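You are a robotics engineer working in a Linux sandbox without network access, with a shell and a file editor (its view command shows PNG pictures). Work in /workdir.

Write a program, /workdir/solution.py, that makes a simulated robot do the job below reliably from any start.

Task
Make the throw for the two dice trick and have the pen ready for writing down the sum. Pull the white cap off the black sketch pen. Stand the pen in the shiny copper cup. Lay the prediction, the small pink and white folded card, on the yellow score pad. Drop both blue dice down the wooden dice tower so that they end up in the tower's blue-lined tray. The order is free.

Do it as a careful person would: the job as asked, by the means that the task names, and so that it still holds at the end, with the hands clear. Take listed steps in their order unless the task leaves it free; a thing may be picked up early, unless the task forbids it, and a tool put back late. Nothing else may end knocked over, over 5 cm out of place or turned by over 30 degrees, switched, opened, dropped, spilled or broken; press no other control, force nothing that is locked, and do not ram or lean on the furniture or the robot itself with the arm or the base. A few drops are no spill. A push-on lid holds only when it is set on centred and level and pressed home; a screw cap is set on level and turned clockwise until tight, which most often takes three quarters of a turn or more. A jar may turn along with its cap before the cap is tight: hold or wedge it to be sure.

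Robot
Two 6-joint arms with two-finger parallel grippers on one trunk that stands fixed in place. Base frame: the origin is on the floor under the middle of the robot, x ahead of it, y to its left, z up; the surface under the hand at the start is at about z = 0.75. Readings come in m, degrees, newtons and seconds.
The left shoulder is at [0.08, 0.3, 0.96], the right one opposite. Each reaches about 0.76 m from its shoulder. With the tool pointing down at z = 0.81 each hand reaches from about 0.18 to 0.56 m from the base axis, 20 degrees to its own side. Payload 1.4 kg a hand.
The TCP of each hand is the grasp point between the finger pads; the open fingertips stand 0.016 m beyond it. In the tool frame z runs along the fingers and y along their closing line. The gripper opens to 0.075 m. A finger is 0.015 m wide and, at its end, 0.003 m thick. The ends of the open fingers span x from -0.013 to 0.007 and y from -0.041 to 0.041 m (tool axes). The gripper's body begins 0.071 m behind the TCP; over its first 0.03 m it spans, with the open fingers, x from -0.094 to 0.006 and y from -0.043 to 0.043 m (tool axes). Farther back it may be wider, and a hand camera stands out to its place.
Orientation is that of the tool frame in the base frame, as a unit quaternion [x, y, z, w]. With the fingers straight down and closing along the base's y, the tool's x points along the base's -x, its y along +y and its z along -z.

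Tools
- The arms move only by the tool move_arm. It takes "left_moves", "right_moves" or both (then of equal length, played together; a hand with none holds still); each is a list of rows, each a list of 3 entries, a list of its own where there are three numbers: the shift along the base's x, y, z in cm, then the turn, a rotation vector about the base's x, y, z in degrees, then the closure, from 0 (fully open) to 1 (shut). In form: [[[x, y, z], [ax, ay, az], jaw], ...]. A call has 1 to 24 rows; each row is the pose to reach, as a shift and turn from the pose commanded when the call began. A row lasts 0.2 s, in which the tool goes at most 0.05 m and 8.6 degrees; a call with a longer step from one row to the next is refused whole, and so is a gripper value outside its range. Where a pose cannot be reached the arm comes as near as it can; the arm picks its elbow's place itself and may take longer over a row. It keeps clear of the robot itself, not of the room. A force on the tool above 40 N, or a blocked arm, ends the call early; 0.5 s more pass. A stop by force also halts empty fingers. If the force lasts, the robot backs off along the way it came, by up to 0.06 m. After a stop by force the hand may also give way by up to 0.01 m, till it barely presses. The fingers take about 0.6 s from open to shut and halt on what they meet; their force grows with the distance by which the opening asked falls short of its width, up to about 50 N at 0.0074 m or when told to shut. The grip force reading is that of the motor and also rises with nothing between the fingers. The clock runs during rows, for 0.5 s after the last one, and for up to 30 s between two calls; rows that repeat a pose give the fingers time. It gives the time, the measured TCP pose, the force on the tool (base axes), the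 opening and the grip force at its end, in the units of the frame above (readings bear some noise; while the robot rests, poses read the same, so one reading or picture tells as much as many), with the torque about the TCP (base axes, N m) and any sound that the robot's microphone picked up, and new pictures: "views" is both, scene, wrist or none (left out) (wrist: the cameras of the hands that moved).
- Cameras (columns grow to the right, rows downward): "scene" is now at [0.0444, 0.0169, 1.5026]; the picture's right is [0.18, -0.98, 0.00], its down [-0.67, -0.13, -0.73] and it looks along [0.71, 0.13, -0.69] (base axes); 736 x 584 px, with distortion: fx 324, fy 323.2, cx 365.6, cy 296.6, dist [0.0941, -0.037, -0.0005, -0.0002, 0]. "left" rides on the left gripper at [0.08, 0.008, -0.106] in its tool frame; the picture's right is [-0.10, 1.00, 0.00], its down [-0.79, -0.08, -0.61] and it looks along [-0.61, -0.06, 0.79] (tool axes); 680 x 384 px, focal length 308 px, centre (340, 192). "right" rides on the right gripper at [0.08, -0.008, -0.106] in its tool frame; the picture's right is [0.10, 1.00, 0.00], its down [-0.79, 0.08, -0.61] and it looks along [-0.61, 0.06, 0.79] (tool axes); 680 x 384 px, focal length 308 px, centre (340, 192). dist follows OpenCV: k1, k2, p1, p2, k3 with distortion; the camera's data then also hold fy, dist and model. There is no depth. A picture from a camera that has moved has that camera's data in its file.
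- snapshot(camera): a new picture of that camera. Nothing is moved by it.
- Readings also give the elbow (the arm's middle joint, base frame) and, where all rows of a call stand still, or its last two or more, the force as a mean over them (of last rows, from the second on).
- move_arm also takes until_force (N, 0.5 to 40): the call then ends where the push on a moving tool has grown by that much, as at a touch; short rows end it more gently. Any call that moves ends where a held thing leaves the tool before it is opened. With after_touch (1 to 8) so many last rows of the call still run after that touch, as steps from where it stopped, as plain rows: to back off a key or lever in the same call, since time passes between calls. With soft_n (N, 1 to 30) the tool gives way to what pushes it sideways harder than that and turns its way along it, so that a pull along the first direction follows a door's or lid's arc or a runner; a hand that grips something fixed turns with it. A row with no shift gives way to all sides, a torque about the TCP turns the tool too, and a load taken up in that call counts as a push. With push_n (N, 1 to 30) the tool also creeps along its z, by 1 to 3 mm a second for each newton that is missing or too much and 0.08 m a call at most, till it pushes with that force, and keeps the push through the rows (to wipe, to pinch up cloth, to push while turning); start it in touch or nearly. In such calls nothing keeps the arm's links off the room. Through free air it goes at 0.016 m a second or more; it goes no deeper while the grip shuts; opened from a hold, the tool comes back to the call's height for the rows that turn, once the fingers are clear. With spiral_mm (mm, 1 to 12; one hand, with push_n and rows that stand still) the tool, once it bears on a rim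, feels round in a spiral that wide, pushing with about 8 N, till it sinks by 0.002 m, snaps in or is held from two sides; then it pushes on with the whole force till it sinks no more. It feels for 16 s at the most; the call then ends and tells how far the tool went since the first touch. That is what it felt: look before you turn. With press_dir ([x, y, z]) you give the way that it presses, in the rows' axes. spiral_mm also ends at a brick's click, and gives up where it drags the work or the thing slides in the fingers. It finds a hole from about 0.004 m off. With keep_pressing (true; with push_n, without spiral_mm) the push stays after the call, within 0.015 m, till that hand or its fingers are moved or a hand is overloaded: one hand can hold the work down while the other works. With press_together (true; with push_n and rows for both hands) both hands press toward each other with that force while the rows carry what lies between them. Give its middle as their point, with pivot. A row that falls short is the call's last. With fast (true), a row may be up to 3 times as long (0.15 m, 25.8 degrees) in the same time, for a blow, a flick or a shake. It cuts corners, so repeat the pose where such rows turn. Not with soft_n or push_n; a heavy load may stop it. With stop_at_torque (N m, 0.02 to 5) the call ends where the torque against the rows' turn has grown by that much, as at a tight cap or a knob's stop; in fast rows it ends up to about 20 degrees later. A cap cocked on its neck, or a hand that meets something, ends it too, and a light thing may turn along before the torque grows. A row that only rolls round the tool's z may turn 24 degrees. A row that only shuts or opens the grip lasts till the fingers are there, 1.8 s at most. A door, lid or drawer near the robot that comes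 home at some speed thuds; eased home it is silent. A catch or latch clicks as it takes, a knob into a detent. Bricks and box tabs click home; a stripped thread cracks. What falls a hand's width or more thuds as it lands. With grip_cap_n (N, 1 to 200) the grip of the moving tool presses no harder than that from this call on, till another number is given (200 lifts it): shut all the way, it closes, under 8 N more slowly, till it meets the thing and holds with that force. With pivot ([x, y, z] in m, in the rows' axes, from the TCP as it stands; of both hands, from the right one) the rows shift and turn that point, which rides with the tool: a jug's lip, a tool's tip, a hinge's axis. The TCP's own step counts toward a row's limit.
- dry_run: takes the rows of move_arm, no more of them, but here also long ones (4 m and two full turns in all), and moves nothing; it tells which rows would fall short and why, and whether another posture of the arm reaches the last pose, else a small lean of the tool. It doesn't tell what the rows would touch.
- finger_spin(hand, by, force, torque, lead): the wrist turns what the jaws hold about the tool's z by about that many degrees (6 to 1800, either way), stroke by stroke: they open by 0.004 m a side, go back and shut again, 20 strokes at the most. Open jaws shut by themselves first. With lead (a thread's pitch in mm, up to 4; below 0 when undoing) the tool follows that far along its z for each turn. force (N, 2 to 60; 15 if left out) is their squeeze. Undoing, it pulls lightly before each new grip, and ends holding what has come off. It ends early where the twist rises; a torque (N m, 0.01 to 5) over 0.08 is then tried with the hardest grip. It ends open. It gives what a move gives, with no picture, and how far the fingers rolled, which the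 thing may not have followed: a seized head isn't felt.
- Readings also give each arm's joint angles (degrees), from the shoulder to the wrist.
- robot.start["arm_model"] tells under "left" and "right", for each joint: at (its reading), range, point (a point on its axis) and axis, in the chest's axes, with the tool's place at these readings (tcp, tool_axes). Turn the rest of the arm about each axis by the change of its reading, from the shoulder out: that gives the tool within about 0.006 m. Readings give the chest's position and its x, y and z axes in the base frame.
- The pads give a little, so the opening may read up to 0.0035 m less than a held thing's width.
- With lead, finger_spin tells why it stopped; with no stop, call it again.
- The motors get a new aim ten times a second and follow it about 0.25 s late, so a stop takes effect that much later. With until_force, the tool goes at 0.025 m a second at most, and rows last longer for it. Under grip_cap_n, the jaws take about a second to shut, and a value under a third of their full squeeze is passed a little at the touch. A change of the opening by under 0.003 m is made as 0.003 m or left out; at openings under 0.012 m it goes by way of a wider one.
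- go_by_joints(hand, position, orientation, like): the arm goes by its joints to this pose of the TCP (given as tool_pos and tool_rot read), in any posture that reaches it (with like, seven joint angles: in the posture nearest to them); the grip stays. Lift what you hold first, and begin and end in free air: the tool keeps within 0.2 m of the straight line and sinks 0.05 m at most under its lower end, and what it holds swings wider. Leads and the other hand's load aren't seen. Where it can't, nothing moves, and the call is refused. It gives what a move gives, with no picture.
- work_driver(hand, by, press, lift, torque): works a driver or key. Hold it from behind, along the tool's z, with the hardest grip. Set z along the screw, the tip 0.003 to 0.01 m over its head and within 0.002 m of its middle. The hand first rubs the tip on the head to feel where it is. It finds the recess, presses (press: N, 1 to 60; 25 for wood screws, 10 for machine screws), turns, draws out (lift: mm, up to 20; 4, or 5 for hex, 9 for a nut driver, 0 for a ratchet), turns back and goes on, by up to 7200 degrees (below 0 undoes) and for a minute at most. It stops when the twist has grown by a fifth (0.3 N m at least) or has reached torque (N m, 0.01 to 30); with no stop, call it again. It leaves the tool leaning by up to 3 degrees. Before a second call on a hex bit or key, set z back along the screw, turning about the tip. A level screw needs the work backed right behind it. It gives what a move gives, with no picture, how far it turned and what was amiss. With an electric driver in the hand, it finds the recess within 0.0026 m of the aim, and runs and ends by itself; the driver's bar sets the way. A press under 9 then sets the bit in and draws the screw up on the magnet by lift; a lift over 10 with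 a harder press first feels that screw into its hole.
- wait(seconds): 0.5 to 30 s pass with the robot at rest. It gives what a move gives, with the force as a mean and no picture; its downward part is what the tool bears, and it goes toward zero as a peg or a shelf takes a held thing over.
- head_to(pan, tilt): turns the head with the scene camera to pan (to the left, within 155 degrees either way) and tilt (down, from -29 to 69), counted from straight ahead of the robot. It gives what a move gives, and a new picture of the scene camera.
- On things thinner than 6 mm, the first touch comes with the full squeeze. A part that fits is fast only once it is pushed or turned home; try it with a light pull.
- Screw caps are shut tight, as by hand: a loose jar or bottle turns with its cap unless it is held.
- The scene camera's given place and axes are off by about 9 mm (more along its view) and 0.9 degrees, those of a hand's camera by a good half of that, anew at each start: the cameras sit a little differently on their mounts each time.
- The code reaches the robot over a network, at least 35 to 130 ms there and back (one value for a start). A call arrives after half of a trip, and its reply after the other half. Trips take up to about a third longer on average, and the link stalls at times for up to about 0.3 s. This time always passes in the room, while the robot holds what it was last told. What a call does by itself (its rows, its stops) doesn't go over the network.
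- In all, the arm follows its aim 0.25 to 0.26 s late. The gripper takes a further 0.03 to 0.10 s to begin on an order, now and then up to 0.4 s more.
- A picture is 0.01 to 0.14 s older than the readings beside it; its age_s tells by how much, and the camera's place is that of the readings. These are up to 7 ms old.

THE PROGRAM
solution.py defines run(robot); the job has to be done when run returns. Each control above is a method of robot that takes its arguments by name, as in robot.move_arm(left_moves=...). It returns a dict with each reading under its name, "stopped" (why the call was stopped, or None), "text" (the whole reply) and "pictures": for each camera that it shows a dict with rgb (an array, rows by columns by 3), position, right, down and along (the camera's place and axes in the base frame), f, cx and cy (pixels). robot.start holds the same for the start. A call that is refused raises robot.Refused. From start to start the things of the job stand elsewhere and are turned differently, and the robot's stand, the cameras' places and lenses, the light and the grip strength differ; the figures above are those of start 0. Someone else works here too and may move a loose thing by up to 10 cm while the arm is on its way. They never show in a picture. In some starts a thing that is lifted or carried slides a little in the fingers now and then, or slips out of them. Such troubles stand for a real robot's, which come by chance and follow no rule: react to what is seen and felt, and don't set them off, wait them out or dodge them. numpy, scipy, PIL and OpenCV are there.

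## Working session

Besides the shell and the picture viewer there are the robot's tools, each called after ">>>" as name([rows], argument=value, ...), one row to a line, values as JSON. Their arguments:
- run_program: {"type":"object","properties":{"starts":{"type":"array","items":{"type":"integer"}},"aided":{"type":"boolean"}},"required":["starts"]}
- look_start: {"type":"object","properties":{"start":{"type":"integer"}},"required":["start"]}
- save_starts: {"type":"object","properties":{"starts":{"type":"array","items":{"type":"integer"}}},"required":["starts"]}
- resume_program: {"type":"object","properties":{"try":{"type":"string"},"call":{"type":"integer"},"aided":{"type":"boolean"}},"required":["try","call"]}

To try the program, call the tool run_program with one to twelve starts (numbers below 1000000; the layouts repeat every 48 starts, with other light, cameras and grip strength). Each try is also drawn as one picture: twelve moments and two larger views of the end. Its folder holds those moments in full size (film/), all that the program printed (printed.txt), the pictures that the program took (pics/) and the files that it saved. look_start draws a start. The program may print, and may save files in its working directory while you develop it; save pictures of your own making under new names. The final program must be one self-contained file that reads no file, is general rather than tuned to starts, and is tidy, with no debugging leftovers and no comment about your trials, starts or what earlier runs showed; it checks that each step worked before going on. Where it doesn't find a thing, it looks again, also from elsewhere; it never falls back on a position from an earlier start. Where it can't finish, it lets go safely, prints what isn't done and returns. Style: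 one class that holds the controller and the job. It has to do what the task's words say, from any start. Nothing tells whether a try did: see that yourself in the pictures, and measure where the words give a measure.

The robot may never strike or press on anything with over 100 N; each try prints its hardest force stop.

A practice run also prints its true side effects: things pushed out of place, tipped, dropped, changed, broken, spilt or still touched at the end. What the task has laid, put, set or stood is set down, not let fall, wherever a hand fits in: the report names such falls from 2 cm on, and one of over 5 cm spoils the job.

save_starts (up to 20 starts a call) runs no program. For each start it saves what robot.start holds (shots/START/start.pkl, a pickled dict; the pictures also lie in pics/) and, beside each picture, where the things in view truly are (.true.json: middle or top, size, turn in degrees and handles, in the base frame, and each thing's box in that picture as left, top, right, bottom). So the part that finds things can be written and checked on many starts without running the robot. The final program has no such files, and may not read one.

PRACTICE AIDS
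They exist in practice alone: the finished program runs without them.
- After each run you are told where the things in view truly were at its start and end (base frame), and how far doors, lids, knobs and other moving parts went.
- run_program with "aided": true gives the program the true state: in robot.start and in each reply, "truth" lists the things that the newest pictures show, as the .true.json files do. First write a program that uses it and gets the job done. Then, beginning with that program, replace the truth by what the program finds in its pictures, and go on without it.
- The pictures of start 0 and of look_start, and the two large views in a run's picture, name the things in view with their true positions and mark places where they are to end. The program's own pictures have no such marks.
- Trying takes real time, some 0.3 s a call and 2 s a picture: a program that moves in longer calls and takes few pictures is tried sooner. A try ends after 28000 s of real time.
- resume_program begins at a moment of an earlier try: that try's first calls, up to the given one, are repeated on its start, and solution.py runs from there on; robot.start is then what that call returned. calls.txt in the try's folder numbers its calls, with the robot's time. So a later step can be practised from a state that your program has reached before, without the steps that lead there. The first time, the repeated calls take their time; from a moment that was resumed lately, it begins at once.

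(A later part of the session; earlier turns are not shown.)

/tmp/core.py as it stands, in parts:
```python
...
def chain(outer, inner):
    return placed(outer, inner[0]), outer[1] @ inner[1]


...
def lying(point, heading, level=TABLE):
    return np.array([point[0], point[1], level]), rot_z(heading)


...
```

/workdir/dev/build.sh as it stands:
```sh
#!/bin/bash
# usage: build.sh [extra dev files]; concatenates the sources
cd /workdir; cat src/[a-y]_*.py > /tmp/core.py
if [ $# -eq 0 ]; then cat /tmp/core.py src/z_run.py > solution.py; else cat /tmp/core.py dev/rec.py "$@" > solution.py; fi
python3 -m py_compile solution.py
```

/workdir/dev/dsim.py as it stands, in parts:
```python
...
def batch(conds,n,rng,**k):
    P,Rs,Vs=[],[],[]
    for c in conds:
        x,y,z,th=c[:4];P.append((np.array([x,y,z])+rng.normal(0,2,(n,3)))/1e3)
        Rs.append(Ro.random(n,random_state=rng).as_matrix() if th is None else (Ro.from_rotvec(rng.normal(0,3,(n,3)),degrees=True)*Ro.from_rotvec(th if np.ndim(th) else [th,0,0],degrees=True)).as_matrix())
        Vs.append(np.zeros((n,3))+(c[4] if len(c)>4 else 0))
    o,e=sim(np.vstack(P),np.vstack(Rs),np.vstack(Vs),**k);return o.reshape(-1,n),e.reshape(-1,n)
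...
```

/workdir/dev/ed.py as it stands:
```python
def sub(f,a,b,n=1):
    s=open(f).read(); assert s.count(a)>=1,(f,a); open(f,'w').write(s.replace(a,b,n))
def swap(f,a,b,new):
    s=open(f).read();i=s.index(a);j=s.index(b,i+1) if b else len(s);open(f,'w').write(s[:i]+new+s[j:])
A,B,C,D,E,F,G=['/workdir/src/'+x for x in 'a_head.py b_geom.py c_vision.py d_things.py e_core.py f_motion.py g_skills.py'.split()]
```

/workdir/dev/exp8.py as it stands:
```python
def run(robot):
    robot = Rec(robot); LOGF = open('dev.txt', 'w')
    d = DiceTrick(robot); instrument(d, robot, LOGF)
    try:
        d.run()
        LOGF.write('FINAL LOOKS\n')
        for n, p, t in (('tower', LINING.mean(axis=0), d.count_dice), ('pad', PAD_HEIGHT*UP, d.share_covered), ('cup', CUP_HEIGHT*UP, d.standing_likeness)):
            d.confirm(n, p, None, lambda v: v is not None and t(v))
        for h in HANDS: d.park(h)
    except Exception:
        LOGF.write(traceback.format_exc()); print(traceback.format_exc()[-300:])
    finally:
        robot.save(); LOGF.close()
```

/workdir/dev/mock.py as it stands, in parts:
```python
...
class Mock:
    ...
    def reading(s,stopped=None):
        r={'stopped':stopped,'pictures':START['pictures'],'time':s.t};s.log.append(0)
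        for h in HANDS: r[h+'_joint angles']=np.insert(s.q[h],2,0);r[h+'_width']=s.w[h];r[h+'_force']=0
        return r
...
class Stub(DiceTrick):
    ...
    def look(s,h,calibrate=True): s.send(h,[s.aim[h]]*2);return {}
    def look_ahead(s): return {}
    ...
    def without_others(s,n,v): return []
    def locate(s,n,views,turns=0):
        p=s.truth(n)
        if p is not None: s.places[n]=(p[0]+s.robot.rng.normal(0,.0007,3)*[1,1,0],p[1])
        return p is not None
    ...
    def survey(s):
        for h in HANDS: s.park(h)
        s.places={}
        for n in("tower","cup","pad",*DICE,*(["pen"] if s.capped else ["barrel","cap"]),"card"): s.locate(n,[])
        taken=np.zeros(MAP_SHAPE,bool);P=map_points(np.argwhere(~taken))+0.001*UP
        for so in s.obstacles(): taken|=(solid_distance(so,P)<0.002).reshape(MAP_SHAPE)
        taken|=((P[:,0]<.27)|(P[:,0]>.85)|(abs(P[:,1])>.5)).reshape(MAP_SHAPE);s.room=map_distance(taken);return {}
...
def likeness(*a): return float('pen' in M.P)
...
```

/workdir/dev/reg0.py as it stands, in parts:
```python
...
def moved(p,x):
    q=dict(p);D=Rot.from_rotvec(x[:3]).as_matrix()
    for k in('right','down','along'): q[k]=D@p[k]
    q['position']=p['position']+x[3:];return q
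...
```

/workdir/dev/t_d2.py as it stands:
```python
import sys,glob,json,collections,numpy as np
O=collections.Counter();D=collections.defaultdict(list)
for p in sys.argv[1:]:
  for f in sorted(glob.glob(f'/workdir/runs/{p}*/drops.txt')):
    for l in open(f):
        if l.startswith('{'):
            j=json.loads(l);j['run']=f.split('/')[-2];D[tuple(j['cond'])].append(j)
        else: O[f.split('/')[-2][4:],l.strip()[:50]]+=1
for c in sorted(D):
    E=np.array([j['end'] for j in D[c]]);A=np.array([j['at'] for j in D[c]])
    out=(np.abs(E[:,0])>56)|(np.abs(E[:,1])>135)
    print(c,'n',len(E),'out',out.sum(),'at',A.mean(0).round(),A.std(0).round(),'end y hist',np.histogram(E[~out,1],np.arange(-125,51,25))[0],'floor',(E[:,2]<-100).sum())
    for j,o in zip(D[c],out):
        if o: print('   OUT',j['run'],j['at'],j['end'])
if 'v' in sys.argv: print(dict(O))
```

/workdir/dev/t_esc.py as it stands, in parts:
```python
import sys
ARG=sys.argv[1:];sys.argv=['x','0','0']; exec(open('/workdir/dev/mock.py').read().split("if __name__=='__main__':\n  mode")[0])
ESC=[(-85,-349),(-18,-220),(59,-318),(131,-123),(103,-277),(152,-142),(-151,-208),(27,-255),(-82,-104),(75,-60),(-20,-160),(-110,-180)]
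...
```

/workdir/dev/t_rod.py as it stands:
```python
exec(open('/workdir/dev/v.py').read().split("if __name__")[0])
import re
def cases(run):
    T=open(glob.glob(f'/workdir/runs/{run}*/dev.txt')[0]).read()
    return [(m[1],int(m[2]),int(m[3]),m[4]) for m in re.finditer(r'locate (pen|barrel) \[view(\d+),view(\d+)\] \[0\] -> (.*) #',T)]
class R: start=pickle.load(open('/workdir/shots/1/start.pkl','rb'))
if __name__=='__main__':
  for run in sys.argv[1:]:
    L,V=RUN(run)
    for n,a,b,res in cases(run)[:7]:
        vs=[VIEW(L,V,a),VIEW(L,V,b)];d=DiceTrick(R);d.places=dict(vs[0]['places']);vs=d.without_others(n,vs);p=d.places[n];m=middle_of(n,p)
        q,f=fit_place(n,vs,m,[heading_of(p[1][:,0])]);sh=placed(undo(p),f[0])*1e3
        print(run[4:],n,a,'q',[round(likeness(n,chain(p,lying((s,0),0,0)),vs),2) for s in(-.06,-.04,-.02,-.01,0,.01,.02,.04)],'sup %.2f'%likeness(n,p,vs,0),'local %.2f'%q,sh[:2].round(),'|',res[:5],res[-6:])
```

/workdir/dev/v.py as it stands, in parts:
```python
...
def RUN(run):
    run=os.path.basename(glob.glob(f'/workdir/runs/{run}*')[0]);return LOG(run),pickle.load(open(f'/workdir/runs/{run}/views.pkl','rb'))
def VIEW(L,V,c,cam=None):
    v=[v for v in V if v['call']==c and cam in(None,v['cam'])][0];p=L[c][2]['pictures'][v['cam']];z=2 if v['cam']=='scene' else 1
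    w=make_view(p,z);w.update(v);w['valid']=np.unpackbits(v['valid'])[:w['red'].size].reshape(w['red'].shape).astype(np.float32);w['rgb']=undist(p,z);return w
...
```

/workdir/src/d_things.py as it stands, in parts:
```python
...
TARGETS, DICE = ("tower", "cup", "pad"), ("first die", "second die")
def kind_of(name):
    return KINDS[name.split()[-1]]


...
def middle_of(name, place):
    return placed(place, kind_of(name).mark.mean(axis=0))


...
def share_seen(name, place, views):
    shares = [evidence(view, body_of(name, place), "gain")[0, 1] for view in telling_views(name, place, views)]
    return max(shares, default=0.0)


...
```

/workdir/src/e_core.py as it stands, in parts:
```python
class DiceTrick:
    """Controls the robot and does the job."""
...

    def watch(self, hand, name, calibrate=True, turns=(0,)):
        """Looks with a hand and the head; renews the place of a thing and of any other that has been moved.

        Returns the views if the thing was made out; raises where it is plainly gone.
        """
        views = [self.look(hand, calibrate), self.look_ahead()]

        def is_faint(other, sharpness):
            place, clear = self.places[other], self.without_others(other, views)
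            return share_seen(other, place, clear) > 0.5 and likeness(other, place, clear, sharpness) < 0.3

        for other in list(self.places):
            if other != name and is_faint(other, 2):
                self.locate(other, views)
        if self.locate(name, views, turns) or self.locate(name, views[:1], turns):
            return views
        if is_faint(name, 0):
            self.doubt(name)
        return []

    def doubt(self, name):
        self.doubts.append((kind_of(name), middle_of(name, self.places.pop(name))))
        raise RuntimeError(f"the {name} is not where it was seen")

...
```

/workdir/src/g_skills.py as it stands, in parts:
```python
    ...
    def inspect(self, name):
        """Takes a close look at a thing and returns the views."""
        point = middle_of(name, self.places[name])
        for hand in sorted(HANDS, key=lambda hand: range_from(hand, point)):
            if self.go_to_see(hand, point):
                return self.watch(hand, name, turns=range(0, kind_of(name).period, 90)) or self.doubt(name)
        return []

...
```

```bash
cd /workdir; python3 dev/t_d2.py 02 | cut -c1-170 | tail -50; sed -n 13,70p dev/dsim.py | cut -c1-200
```

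```text
(0, 55, 218) n 2 out 0 at [  0.  52. 215.] [0. 6. 5.] end y hist [0 0 0 1 1 0 0] floor 0
(0, 55, 250) n 1 out 0 at [  1.  52. 249.] [0. 0. 0.] end y hist [0 0 0 1 0 0 0] floor 0
(0, 58, 216) n 13 out 1 at [  1.  56. 215.] [2. 3. 2.] end y hist [4 2 4 1 0 1 0] floor 0
   OUT 023_start57 [0.0, 57.0, 215.0] [-85.0, -349.0, 9.0]
(0, 60, 255) n 6 out 1 at [ -0.  60. 254.] [3. 1. 2.] end y hist [2 2 1 0 0 0 0] floor 1
   OUT 024_start10 [6.0, 58.0, 254.0] [333.0, -1032.0, -741.0]
(0, 60, 300) n 8 out 1 at [ -0.  60. 298.] [1. 1. 3.] end y hist [1 2 2 0 1 1 0] floor 1
   OUT 024_start12 [-0.0, 59.0, 300.0] [102.0, -1035.0, -741.0]
(0, 60, 340) n 7 out 0 at [  0.  60. 339.] [1. 1. 2.] end y hist [2 1 1 2 1 0 0] floor 0
(0, 72, 216) n 15 out 2 at [  1.  70. 215.] [2. 2. 2.] end y hist [2 1 5 2 2 0 1] floor 0
   OUT 023_start53 [-0.0, 73.0, 216.0] [-18.0, -220.0, 9.0]
   OUT 023_start57 [2.0, 71.0, 217.0] [59.0, -318.0, 9.0]
(0, 79, 218) n 1 out 0 at [  0.  77. 222.] [0. 0. 0.] end y hist [0 0 0 0 1 0 0] floor 0
(0, 84, 204) n 15 out 1 at [  3.  84. 201.] [2. 2. 4.] end y hist [2 2 3 2 2 2 1] floor 1
   OUT 025_start60 [-1.0, 87.0, 206.0] [-367.0, -586.0, -741.0]
(0, 88, 216) n 112 out 4 at [  0.  87. 220.] [2. 3. 8.] end y hist [16 36 20 19 10  6  1] floor 0
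   OUT 025_start149 [-2.0, 86.0, 223.0] [131.0, -123.0, 9.0]
   OUT 025_start149 [-1.0, 89.0, 224.0] [103.0, -277.0, 9.0]
   OUT 025_start149 [-2.0, 87.0, 233.0] [152.0, -142.0, 9.0]
   OUT 025_start149 [1.0, 84.0, 221.0] [-151.0, -208.0, 9.0]
(0, 101, 216) n 29 out 3 at [ -0.  98. 215.] [2. 3. 3.] end y hist [8 7 7 2 1 1 0] floor 2
   OUT 023_start0 [1.0, 102.0, 216.0] [269.0, -820.0, -741.0]
   OUT 023_start101 [1.0, 91.0, 219.0] [27.0, -255.0, 9.0]
   OUT 023_start57 [-0.0, 100.0, 215.0] [1066.0, -1428.0, -741.0]
(0, 103, 218) n 1 out 0 at [ -3. 101. 221.] [0. 0. 0.] end y hist [0 0 0 0 0 1 0] floor 0
(0, 103, 250) n 3 out 0 at [  3.  98. 250.] [2. 3. 4.] end y hist [0 1 1 0 0 1 0] floor 0
def sim(p,R,v=None,e=.35,mu=.5,T=1.0,dt=2.5e-4):
    N=len(p);p=p.astype(f4).copy();R=R.astype(f4).copy();v=np.zeros((N,3),f4) if v is None else v.astype(f4);w=np.zeros((N,3),f4)
    om=2*np.pi/ .012;z=-np.log(e)/np.hypot(np.pi,np.log(e))*1.25;k=om**2*.5;c=2*z*om*.5;I=(2*H)**2/6
    ex=np.full(N,np.nan);idx=np.arange(N);out=np.zeros(N,bool);endy=np.zeros(N)
    for s in range(int(T/dt)):
        r=(R.reshape(-1,3)@PTS.T).reshape(-1,3,len(PTS));X=p[:,:,None]+r
        I_,J_,D_,Nn=[],[],[],[]
        for ctr,u,n,hu,hn in SEG:
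            a=(p[:,1:]-ctr)@u;b=(p[:,1:]-ctr)@n;m=np.nonzero((np.abs(a)<hu+.016)&(np.abs(b)<hn+.016))[0]
            if not len(m): continue
            y=X[m,1]-ctr[0];zz=X[m,2]-ctr[1];a=y*u[0]+zz*u[1];b=y*n[0]+zz*n[1];da=hu-np.abs(a);db=hn-np.abs(b)
            i,j=np.nonzero((da>0)&(db>0))
            if not len(i): continue
            a,b,da,db=a[i,j],b[i,j],da[i,j],db[i,j];nn=np.where((da<db)[:,None],np.sign(a)[:,None]*u,np.sign(b)[:,None]*n)
            I_.append(m[i]);J_.append(j);D_.append(np.minimum(da,db));Nn.append(np.c_[np.zeros(len(i),f4),nn])
        m=np.nonzero(np.abs(p[:,0])>.024)[0]
        if len(m):
            x=X[m,0];sh=X[m,1]>.03;d=np.abs(x)-np.where(sh,.04,.048);top=np.where(sh,1,.03-X[m,2]);i,j=np.nonzero((d>0)&(top>0)&(d<.008))
            if len(i):
                d,top=d[i,j],top[i,j];nn=np.zeros((len(i),3),f4);nn[:,0]=-np.sign(x[i,j])*(d<top);nn[:,2]=d>=top
                I_.append(m[i]);J_.append(j);D_.append(np.minimum(d,top));Nn.append(nn)
        v[:,2]-=9.81*dt
        if I_:
            i,j,d,n=map(np.concatenate,(I_,J_,D_,Nn));rr=r[i,:,j];vc=v[i]+np.cross(w[i],rr);vn=(vc*n).sum(1)
            cnt=np.bincount(i,WT[j],len(p))[i];wt=WT[j]/np.sqrt(np.maximum(cnt,1))
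            fn=np.maximum(k*d-c*vn,0)*wt;vt=vc-vn[:,None]*n;sp=np.linalg.norm(vt,axis=1)+1e-9
            F=fn[:,None]*n-(np.minimum(mu*fn,sp*.15/dt*WT[j]/np.maximum(cnt,1))/sp)[:,None]*vt;Tq=np.cross(rr,F)/I
            for a in range(3): v[:,a]+=np.bincount(i,F[:,a],len(p))*dt;w[:,a]+=np.bincount(i,Tq[:,a],len(p))*dt
        p+=v*dt;R+=dt*np.cross(w[:,None,:],R.transpose(0,2,1)).transpose(0,2,1).astype(f4)
        if s%8==0:
            R=(1.5*R-.5*R@R.transpose(0,2,1)@R).astype(f4);E=(.5*(v**2).sum(1)+.5*I*(w**2).sum(1))/9.81+p[:,2]-.015
            new=np.isnan(ex[idx])&(p[:,1]<.015);ex[idx[new]]=E[new]
            o=(p[:,1]<-.137)|(np.abs(p[:,0])>.058);out[idx[o]]=True;keep=~(o|(E<.012));endy[idx]=p[:,1]
            idx,p,v,w,R=idx[keep],p[keep],v[keep],w[keep],R[keep]
            if not len(idx): break
    return out,ex*1e3
def batch(conds,n,rng,**k):
    P,Rs,Vs=[],[],[]
    for c in conds:
        x,y,z,th=c[:4];P.append((np.array([x,y,z])+rng.normal(0,2,(n,3)))/1e3)
        Rs.append(Ro.random(n,random_state=rng).as_matrix() if th is None else (Ro.from_rotvec(rng.normal(0,3,(n,3)),degrees=True)*Ro.from_rotvec(th if np.ndim(th) else [th,0,0],degrees=True)).as_matr
        Vs.append(np.zeros((n,3))+(c[4] if len(c)>4 else 0))
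    o,e=sim(np.vstack(P),np.vstack(Rs),np.vstack(Vs),**k);return o.reshape(-1,n),e.reshape(-1,n)
if __name__=='__main__':
    rng=np.random.default_rng(0)
    for e,mu in eval(sys.argv[1]):
        t=time.time();o,E=batch([(0,y,z,None) for y in(58,72,88,101) for z in(216,250)],150,rng,e=e,mu=mu)
        print(e,mu,'out',o.mean(1).round(2),'E',np.nanmean(E,1).round(),np.isnan(E).mean().round(2),round(time.time()-t),flush=True)
```

```bash
cd /workdir; for f in runs/0{19,27,30,32}*/dev.txt; do echo -n "${f:5:14} $(grep -c '> bring_to .* tower' $f)/$(grep count_dice $f | tail -1 | sed 's/.*-> //; s/ .*//')  "; done; echo; python3 - <<'E'
import json,glob,collections,numpy as np
for f in sorted(glob.glob('/workdir/runs/02[56]*/drops.txt')):
    J=[json.loads(l) for l in open(f) if l.startswith('{')]
    if not J: continue
    E=np.array([j['end'] for j in J]);out=(np.abs(E[:,0])>56)|(np.abs(E[:,1])>135)
    print(f.split('/')[-2],len(J),out.sum(),np.mean([j['at'] for j in J],0).round(),np.median(E[:,1]),{k:v for k,v in J[0].items() if k not in('at','end','cond')})
E
sed -n 22,60p dev/exp11.py | cut -c1-210
```

```text
019_start11/de 2/2  019_start12/de 0/2  019_start16/de 2/2  019_start2/dev 2/2  019_start3/dev 2/2  019_start53/de 2/2  019_start57/de 2/2  019_start7/dev 2/2  027_start193/d 0/  027_start200/d 0/  027_start243/d 0/  027_start249/d 0/  027_start293/d 0/  027_start298/d 0/  027_start342/d 0/  027_start347/d 0/  030_start12/de 2/2  030_start1509/ 2/1  030_start20363 2/2  030_start2418/ 2/2  030_start24824 2/2  030_start3710/ 2/2  030_start871/d 2/2  030_start96150 2/2  032_start9602/ 2/2  032_start9605/ 3/2  032_start9606/ 2/1  032_start9608/ 2/2  032_start9611/ 3/2  032_start9614/ 3/2  032_start9616/ 2/2  032_start9619/ 2/2  
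025_start149 46 4 [ -1.  86. 227.] -81.0 {'tr': [[0, 17, 0, 24]]}
025_start153 22 0 [  4.  86. 208.] -62.5 {'tr': [[0, -4, -9, 19]]}
025_start58 7 0 [  1.  86. 210.] -104.0 {'tr': [[0, 10, -104, 15]]}
025_start60 19 1 [ -0.  90. 212.] -73.0 {'tr': [[0, -1, -77, 18]]}
    def drop():
        for _ in range(8):
            c = CONDS[rng.integers(len(CONDS))]
            mouth = placed(d.places['tower'], np.array(c) / 1e3)
            opts = [(abs(sw)/40 + abs(t-45)/40 + rng.random()/2, (mouth - ax @ PINCH, ax)) for sw, t in product((0, -20, 20, -40, 40), range(20, 91, 10)) for ax in [tool_axes(bearing_from(h, mouth) + sw, t)]]
            pose = d.easiest(h, opts, d.clearance_test(h, .028, NO_LOAD, spare=-.003), .06 if c[2] < 240 else .0)[1]
            if pose is not None: break
        else: raise StopIteration
        up = max(.27 - c[2]/1e3, 0)
        fast(raised(pose, up), last=pose if up else None)
        at = max(dice(d.reading), key=lambda p: p[0][2])[0]; miss = np.array(c)/1e3 - at
        if length(miss) > .03: raise RuntimeError('lost')
        if abs(miss[1]) > .006:
            pose = pose[0] + d.places['tower'][1] @ miss + d.pose(h)[0] - pose[0], pose[1]; d.glide(h, pose); at = max(dice(d.reading), key=lambda p: p[0][2])[0]
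        old = [p for p, _ in dice(d.reading) if p[2] < .15]
        del d.held[h]; d.closure[h] = .57
        p, a = forward(h, d.aim[h]); d.send(h, [inverse(h, p + .002*UP, a)]); r = d.reading; tr = []
        for i in range(1):
            new = sorted(dice(r), key=lambda q: -min([length(q[0]-o) for o in old] + [9]))
            if new: tr.append((new[0][0]*1e3).round().astype(int).tolist())
            r = raw.dry_run(**{h + '_moves': [[[0, 0, 0], [0, 0, 0], .57]]})
        if up: d.glide(h, raised(pose, up), 1)
        else: d.reading = raw.wait(seconds=.6)
        end = max(dice(d.reading), key=lambda q: min([length(q[0]-o) for o in old] + [9]))
        F.write(json.dumps(dict(cond=c, at=(at*1e3).round().tolist(), tr=[[0] + t for t in tr], end=(end[0]*1e3).round().tolist())) + '\n'); F.flush()
        S['n'] += 1
    def take(q):
        global TRAY_MODE
        loc = (np.r_[q[0][:2], q[0][2] - .009], rot_z(q[1]) @ tower(d.reading)[1].T)
        if not -.003 < loc[0][2] < .01 or sum(length(q[0]-b) < .005 for b in S['bad']) > 0: return False
        p = chain(d.places['tower'], loc); p = p[0] + S['fix'], p[1]
        TRAY_MODE = True; OPENINGS['die'] = 0.032
        try:
            cl = d.clearance_test(h, .032, NO_LOAD, low=True)
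            pose = d.easiest(h, [(c, chain(p, g)) for c, g in GR], cl, .05)[1]
            if pose is None: return False
            d.closure[h] = .57; fast(raised(pose, .05), last=raised(pose, .02))
            S['bad'].append(q[0]); d.close_on(h, 'first die', pose); S['bad'].pop()
            d.held[h] = 'first die', chain(undo(p), pose); d.glide(h, raised(pose, .05), 1)
```

```bash
cd /workdir; export OMP_NUM_THREADS=1; (timeout 500 python3 dev/dsim.py "[(.2,.4),(.35,.4),(.5,.4)]" & timeout 500 python3 dev/dsim.py "[(.2,.8),(.35,.8),(.5,.8)]"; wait); python3 - <<'E'
import re,glob
for r in ('030_start1509','032_start9605','032_start9606','032_start9611','032_start9614','032_start9602','032_start9608','032_start9616','032_start9619'):
    T=open(f'/workdir/runs/{r}/dev.txt').read()
    seq=re.findall(r'> close_on (\w+) \w+ die \[[^\]]*\]h(-?\d+)t(\d+)|locate tower \[view\d+,view\d+\] \[0\] -> True (\[[^\]]*\]h-?\d+)[^\n]*\n  > release \w+ (\[[^\]]*\]h-?\d+t\d+)',T)
    print(r[9:],[ (s[2] and 'pick t'+s[2]) or (s[3]+' '+s[4]) for s in seq])
E
```

```text
0.2 0.4 out [0. 0. 0. 0. 0. 0. 0. 0.] E [23. 24. 21. 21. 21. 20. 22. 21.] 0.12 6
0.2 0.8 out [0. 0. 0. 0. 0. 0. 0. 0.] E [30. 28. 31. 28. 28. 29. 32. 30.] 0.3 7
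0.35 0.8 out [0. 0. 0. 0. 0. 0. 0. 0.] E [39. 35. 35. 36. 40. 36. 35. 37.] 0.2 4
0.35 0.4 out [0. 0. 0. 0. 0. 0. 0. 0.] E [30. 30. 26. 27. 27. 26. 27. 27.] 0.09 6
0.5 0.8 out [0.01 0.01 0.01 0.02 0.01 0.01 0.01 0.01] E [42. 42. 44. 43. 44. 46. 46. 45.] 0.15 3
0.5 0.4 out [0.01 0.01 0.   0.   0.   0.   0.   0.  ] E [36. 38. 33. 36. 33. 36. 36. 35.] 0.08 4
1509 ['pick t42', '[661, -316, 750]h169 [637, -401, 973]h-20t50', 'pick t52', '[661, -315, 750]h168 [636, -400, 973]h-20t50']
9605 ['pick t15', '[609, -227, 750]h-104 [688, -247, 973]h-6t55', 'pick t52', '[614, -226, 750]h-103 [692, -247, 972]h-5t60', 'pick t15', '[614, -225, 750]h-103 [692, -243, 972]h-16t60']
9606 ['pick t15', '[586, -292, 750]h18 [556, -208, 974]h21t40', 'pick t30', '[587, -290, 750]h17 [557, -209, 974]h20t40']
9611 ['pick t15', '[546, -380, 750]h133 [477, -439, 975]h-19t25', 'pick t30', '[546, -380, 750]h133 [478, -440, 975]h-19t25', 'pick t52', 'pick t0', '[546, -381, 750]h133 [476, -441, 975]h-19t25']
9614 ['pick t30', '[632, -227, 750]h-177 [630, -316, 974]h-12t45', 'pick t30', '[635, -227, 750]h-178 [634, -316, 974]h-12t45', 'pick t42', '[634, -228, 750]h-177 [634, -317, 974]h-2t45']
9602 ['pick t15', '[602, -326, 750]h25 [564, -254, 974]h36t40', 'pick t42', '[607, -330, 750]h25 [568, -253, 974]h36t40']
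9608 ['pick t15', '[665, -284, 750]h-179 [659, -372, 973]h-7t50', 'pick t30', '[667, -285, 750]h180 [659, -373, 973]h-7t50']
9616 ['pick t30', '[559, -236, 750]h-176 [559, -323, 974]h-3t40', 'pick t52', 'pick t15', '[558, -232, 750]h-176 [560, -324, 974]h-3t40']
9619 ['pick t30', '[532, -216, 750]h-172 [539, -304, 974]h-0t40', 'pick t30', '[533, -215, 750]h-172 [541, -303, 974]h-0t40']
```

```bash
cd /workdir; cat > dev/dsim2.py <<'E'
from dsim import *
e,mu=eval(sys.argv[1]);rng=np.random.default_rng(1)
def show(tag,conds,n=500):
    o,E=batch(conds,n,rng,e=e,mu=mu,T=1.3);print(e,mu,tag,'out%',(100*o.mean(1)).round(1),'E90',np.nanpercentile(E,90,axis=1).round(),flush=True)
show('y',[(0,y,216,None) for y in(52,62,72,80,88,96,104)])
show('x',[(x,88,216,None) for x in(0,12,22,27)])
show('th',[(0,88,216,t) for t in(0,15,30,45,60,75)])
show('th-low',[(0,88,203,t) for t in(0,15,30,45,60,75)])
show('yaw45',[(0,88,216,t) for t in([0,0,45],[0,45,0],[0,0,20],[0,20,0])])
show('vx',[(0,88,216,None,[v,0,0]) for v in(.15,.3,.6)])
E
cd dev; export OMP_NUM_THREADS=1; (timeout 570 python3 dsim2.py "(.62,.8)" >/tmp/a & timeout 570 python3 dsim2.py "(.68,.45)" >/tmp/b; wait); cat /tmp/a /tmp/b
```

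```text
0.62 0.8 y out% [5.  2.2 3.  4.8 4.6 3.4 4. ] E90 [82. 76. 76. 78. 80. 81. 79.]
0.62 0.8 x out% [4.4 4.4 2.4 1.6] E90 [78. 80. 83. 79.]
0.62 0.8 th out% [2.2 4.4 3.  3.2 3.6 2.4] E90 [83. 81. 84. 80. 82. 83.]
0.62 0.8 th-low out% [2.8 3.2 3.  3.2 4.6 3. ] E90 [77. 81. 82. 80. 81. 82.]
0.62 0.8 yaw45 out% [2.6 3.2 3.2 3. ] E90 [77. 83. 75. 76.]
0.62 0.8 vx out% [2.8 3.4 3.2] E90 [84. 81. 81.]
0.68 0.45 y out% [5.2 3.6 4.6 7.  5.8 5.  6.2] E90 [84. 78. 87. 85. 90. 86. 88.]
0.68 0.45 x out% [7.4 5.8 8.6 5. ] E90 [85. 88. 82. 86.]
0.68 0.45 th out% [5.2 4.8 5.  6.6 4.2 7.8] E90 [90. 89. 89. 91. 85. 89.]
0.68 0.45 th-low out% [6.4 5.6 4.4 5.  5.6 4.6] E90 [87. 89. 85. 84. 86. 85.]
0.68 0.45 yaw45 out% [6.  4.6 5.8 5.2] E90 [89. 88. 87. 85.]
0.68 0.45 vx out% [6.6 5.4 5.8] E90 [86. 89. 89.]
```

```bash
cd /workdir; python3 - <<'E'
exec(open('dev/ed.py').read())
swap(E,'    def watch(self, hand, name','    def doubt(self','''    def is_faint(self, name, views, sharpness):
        """Tells whether a thing's place is well in sight and yet doesn't look like it."""
        place, views = self.places[name], self.without_others(name, views)
        return share_seen(name, place, views) > 0.5 and likeness(name, place, views, sharpness) < 0.3

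    def glance(self, hand, name, calibrate=True):
        """Looks at a thing with a hand and the head, and renews the place of any other that has been moved."""
        views = [self.look(hand, calibrate), self.look_ahead()]
        for other in list(self.places):
            if other != name and self.is_faint(other, views, 2):
                self.locate(other, views)
        return views

    def watch(self, hand, name, calibrate=True):
        """Renews the place of a thing that a hand is going for; raises where it is plainly gone."""
        views = self.glance(hand, name, calibrate)
        if not self.locate(name, views) and self.is_faint(name, views, 0):
            self.doubt(name)

''')
sub(G,'''        """Takes a close look at a thing and returns the views."""
        point = middle_of(name, self.places[name])
''','''        """Takes a close look at a thing and returns the views; the hand's alone decides where the two disagree."""
        point, turns = middle_of(name, self.places[name]), range(0, kind_of(name).period, 90)
''')
sub(G,'''                return self.watch(hand, name, turns=range(0, kind_of(name).period, 90)) or self.doubt(name)
''','''                views = self.glance(hand, name)
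                if not (self.locate(name, views, turns) or self.locate(name, views[:1], turns)):
                    self.doubt(name)
                return views
''')
E
dev/build.sh dev/exp8.py; grep -n "def watch\|def locate\|def look\|def survey" dev/mock.py | cut -c1-150
cat > dev/t_sup.py <<'E'
exec(open('/workdir/dev/t_rod.py').read().split("if __name__=='__main__':\n  for run")[0])
S={}
for f in sorted(glob.glob('/workdir/runs/03[012]*/log.pkl')):
    run=f.split('/')[-2];T=open(f.replace('log.pkl','dev.txt')).read();L,V=RUN(run)
    for m in re.finditer(r'locate ([a-z ]+) \[view(\d+),view(\d+)\] \[0\] -> .*\n *> (close_on|release).*\n.*\n *grip \w+ [\d.]+ -> ([\d.]+)',T):
        n=m[1]
        if float(m[5])<.003: continue
        vs=[VIEW(L,V,int(m[2])),VIEW(L,V,int(m[3]))];d=DiceTrick(R);d.places=dict(vs[0]['places']);d.held={};vs=d.without_others(n,vs);p=d.places[n]
        gone=[likeness(n,q,vs,0) for s in(.05,-.05) for q in [chain(p,lying((0,s),0,0))] if share_seen(n,q,vs)>.5] if n not in TARGETS else []
        S.setdefault(n.split()[-1],[]).append((likeness(n,p,vs,0) if share_seen(n,p,vs)>.5 else 1,gone))
for k,v in S.items(): print(k,len(v),'present',np.sort([a for a,_ in v])[:5].round(2),'gone',np.percentile(sum([b for _,b in v],[]) or [0],[50,75,90,100]).round(2))
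E
OMP_NUM_THREADS=1 timeout 560 python3 dev/t_sup.py
```

```text
71:    def look(s,h,calibrate=True): s.send(h,[s.aim[h]]*2);return {}
72:    def look_ahead(s): return {}
80:    def locate(s,n,views,turns=0):
84:    def watch(s,h,n,calibrate=True,turns=0):
88:    def survey(s):
die 37 present [0.56 0.6  0.65 0.68 0.68] gone [0.   0.   0.06 0.33]
tower 35 present [0.8  0.81 0.81 0.81 0.85] gone [0. 0. 0. 0.]
card 17 present [0.8  0.81 0.83 0.84 0.85] gone [0.   0.01 0.09 0.5 ]
pad 15 present [0.87 0.9  0.9  0.91 0.92] gone [0. 0. 0. 0.]
pen 24 present [0.31 0.44 0.44 0.45 0.45] gone [0.   0.   0.   0.38]
cup 21 present [0.78 0.8  0.81 0.82 0.83] gone [0. 0. 0. 0.]
barrel 6 present [0.31 0.34 0.47 0.57 0.83] gone [0.   0.   0.   0.01]
```

```bash
cd /workdir; python3 - <<'E'
exec(open('dev/ed.py').read())
swap(E,'    def is_faint(self','    def glance(self','''    def is_faint(self, name, views, sharpness, least):
        """Tells whether a thing's place is well in sight and yet doesn't look like it."""
        place, views = self.places[name], self.without_others(name, views)
        return share_seen(name, place, views) > 0.5 and likeness(name, place, views, sharpness) < least

''')
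sub(E,'self.is_faint(other, views, 2)','self.is_faint(other, views, sharpness=2, least=0.3)')
sub(E,'self.is_faint(name, views, 0)','self.is_faint(name, views, sharpness=0, least=0.18)')
E
sed -n 61,125p dev/mock.py | cut -c1-200
```

```text
            so=arm_spheres(o,s.q[o],hand_spheres(s.w[o],s.d.mount(o)))
            if (cdist(sp[:,:3],so[:,:3])-sp[:,3:]-so[:,3]).min()<0: s.hits['partner']+=1
            if (sp[:,2]-sp[:,3]).min()<.742: s.hits['table']+=1
            if s.slips and h in s.H and pose[0][2]>.79 and s.rng.random()<.008: s.slips-=1;s.land(h);s.w[h]=0;return s.reading('left the tool')
        return s.reading()
class Stub(DiceTrick):
    def prepare(s):
        s.robot.d=s
        for h in HANDS: s.drive(h,[solve(h,np.array([0.27,0.3*SIDE[h],0.93]),tool_axes(0)),PARKED])
        s.clutter=np.zeros(MAP_SHAPE,bool);s.room=None
    def look(s,h,calibrate=True): s.send(h,[s.aim[h]]*2);return {}
    def look_ahead(s): return {}
    def truth(s,n):
        P=s.robot.P
        if n in DICE:
            c=[p for k,p in P.items() if k.endswith('die') and not any(o in DICE and o!=n and length(q[0]-p[0])<.012 for o,q in s.places.items())]
            return min(c,key=lambda p:length(p[0]-s.places[n][0]) if n in s.places else 0,default=None)
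        return P.get(n) or (P.get('pen') if n=='barrel' else None)
    def without_others(s,n,v): return []
    def locate(s,n,views,turns=0):
        p=s.truth(n)
        if p is not None: s.places[n]=(p[0]+s.robot.rng.normal(0,.0007,3)*[1,1,0],p[1])
        return p is not None
    def watch(s,h,n,calibrate=True,turns=0):
        s.look(h)
        for o in list(s.places): s.locate(o,[])
        return [{}] if s.locate(n,[]) else s.doubt(n)
    def survey(s):
        for h in HANDS: s.park(h)
        s.places={}
        for n in("tower","cup","pad",*DICE,*(["pen"] if s.capped else ["barrel","cap"]),"card"): s.locate(n,[])
        taken=np.zeros(MAP_SHAPE,bool);P=map_points(np.argwhere(~taken))+0.001*UP
        for so in s.obstacles(): taken|=(solid_distance(so,P)<0.002).reshape(MAP_SHAPE)
        taken|=((P[:,0]<.27)|(P[:,0]>.85)|(abs(P[:,1])>.5)).reshape(MAP_SHAPE);s.room=map_distance(taken);return {}
    def count_dice(s,v): return s.robot.got['tower']
    def share_covered(s,v): return s.robot.got['pad']
    def standing_likeness(s,v): return s.robot.got['cup']
    def refit_held(s,*a,**k): pass
def fit_place(n,v,m,h): return 0,M.P.get('pen') or lying(m,0)
def likeness(*a): return float('pen' in M.P)
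if __name__=='__main__':
  mode=(sys.argv+[''])[3]
  for seed in range(int(sys.argv[1]),int(sys.argv[2])):
    M=Mock(seed%20,np.random.default_rng(seed),mode);d=Stub(M);out=io.StringIO()
    if 'v' in mode: instrument(d,M,sys.stdout)
    with contextlib.redirect_stdout(out): d.run()
    ok=[M.got[k] for k in('tower','pad','cup')]==[2,1,1];S=Counter(l[9:] for l in out.getvalue().splitlines() if l.startswith('Setb'))
    if not ok or M.hits or 'q' not in mode: print(seed,'ok' if ok else 'FAIL',f'{M.t:.0f}s',dict(M.hits) or '',dict(S) or '',*M.notes,flush=True)
```

```bash
cd /workdir; python3 - <<'E'
exec(open('dev/ed.py').read())
M='/workdir/dev/mock.py'
swap(M,'    def watch(s,h','    def survey(s)','''    def is_faint(s,n,v,sharpness,least): return True
    def anchor(s,h): pass
''')
sub(M,"r={'stopped':stopped,","r={'stopped':stopped,'text':'',")
E
dev/build.sh dev/exp8.py; export OMP_NUM_THREADS=1; (timeout 570 python3 dev/mock.py 0 20 q >/tmp/a 2>&1; timeout 300 python3 dev/mock.py 60 80 mq >>/tmp/a 2>&1 ) & (timeout 570 python3 dev/mock.py 20 60 mq >/tmp/b 2>&1); wait; cat /tmp/a /tmp/b | cut -c1-250
```

```text
12 ok 218s {'tower#2': 1} 
72 ok 279s {'tower#2': 1} {'the first die has been moved': 1, 'the right hand missed the first die': 1} moved b die [ 0.55 -0.13] moved b die [ 0.49 -0.1 ]
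21 FAIL 352s  {'the first die has been moved': 1, 'no hand reaches the first die': 7} moved b die [ 0.77 -0.2 ] moved pad [ 0.66 -0.06]
32 ok 281s {'tower#2': 1} {'the first die has been moved': 1} moved a die [ 0.55 -0.11] moved pad [0.6  0.02]
52 ok 273s {'tower#2': 1} {'the first die has been moved': 2} moved a die [ 0.44 -0.05] moved a die [ 0.53 -0.03]
```

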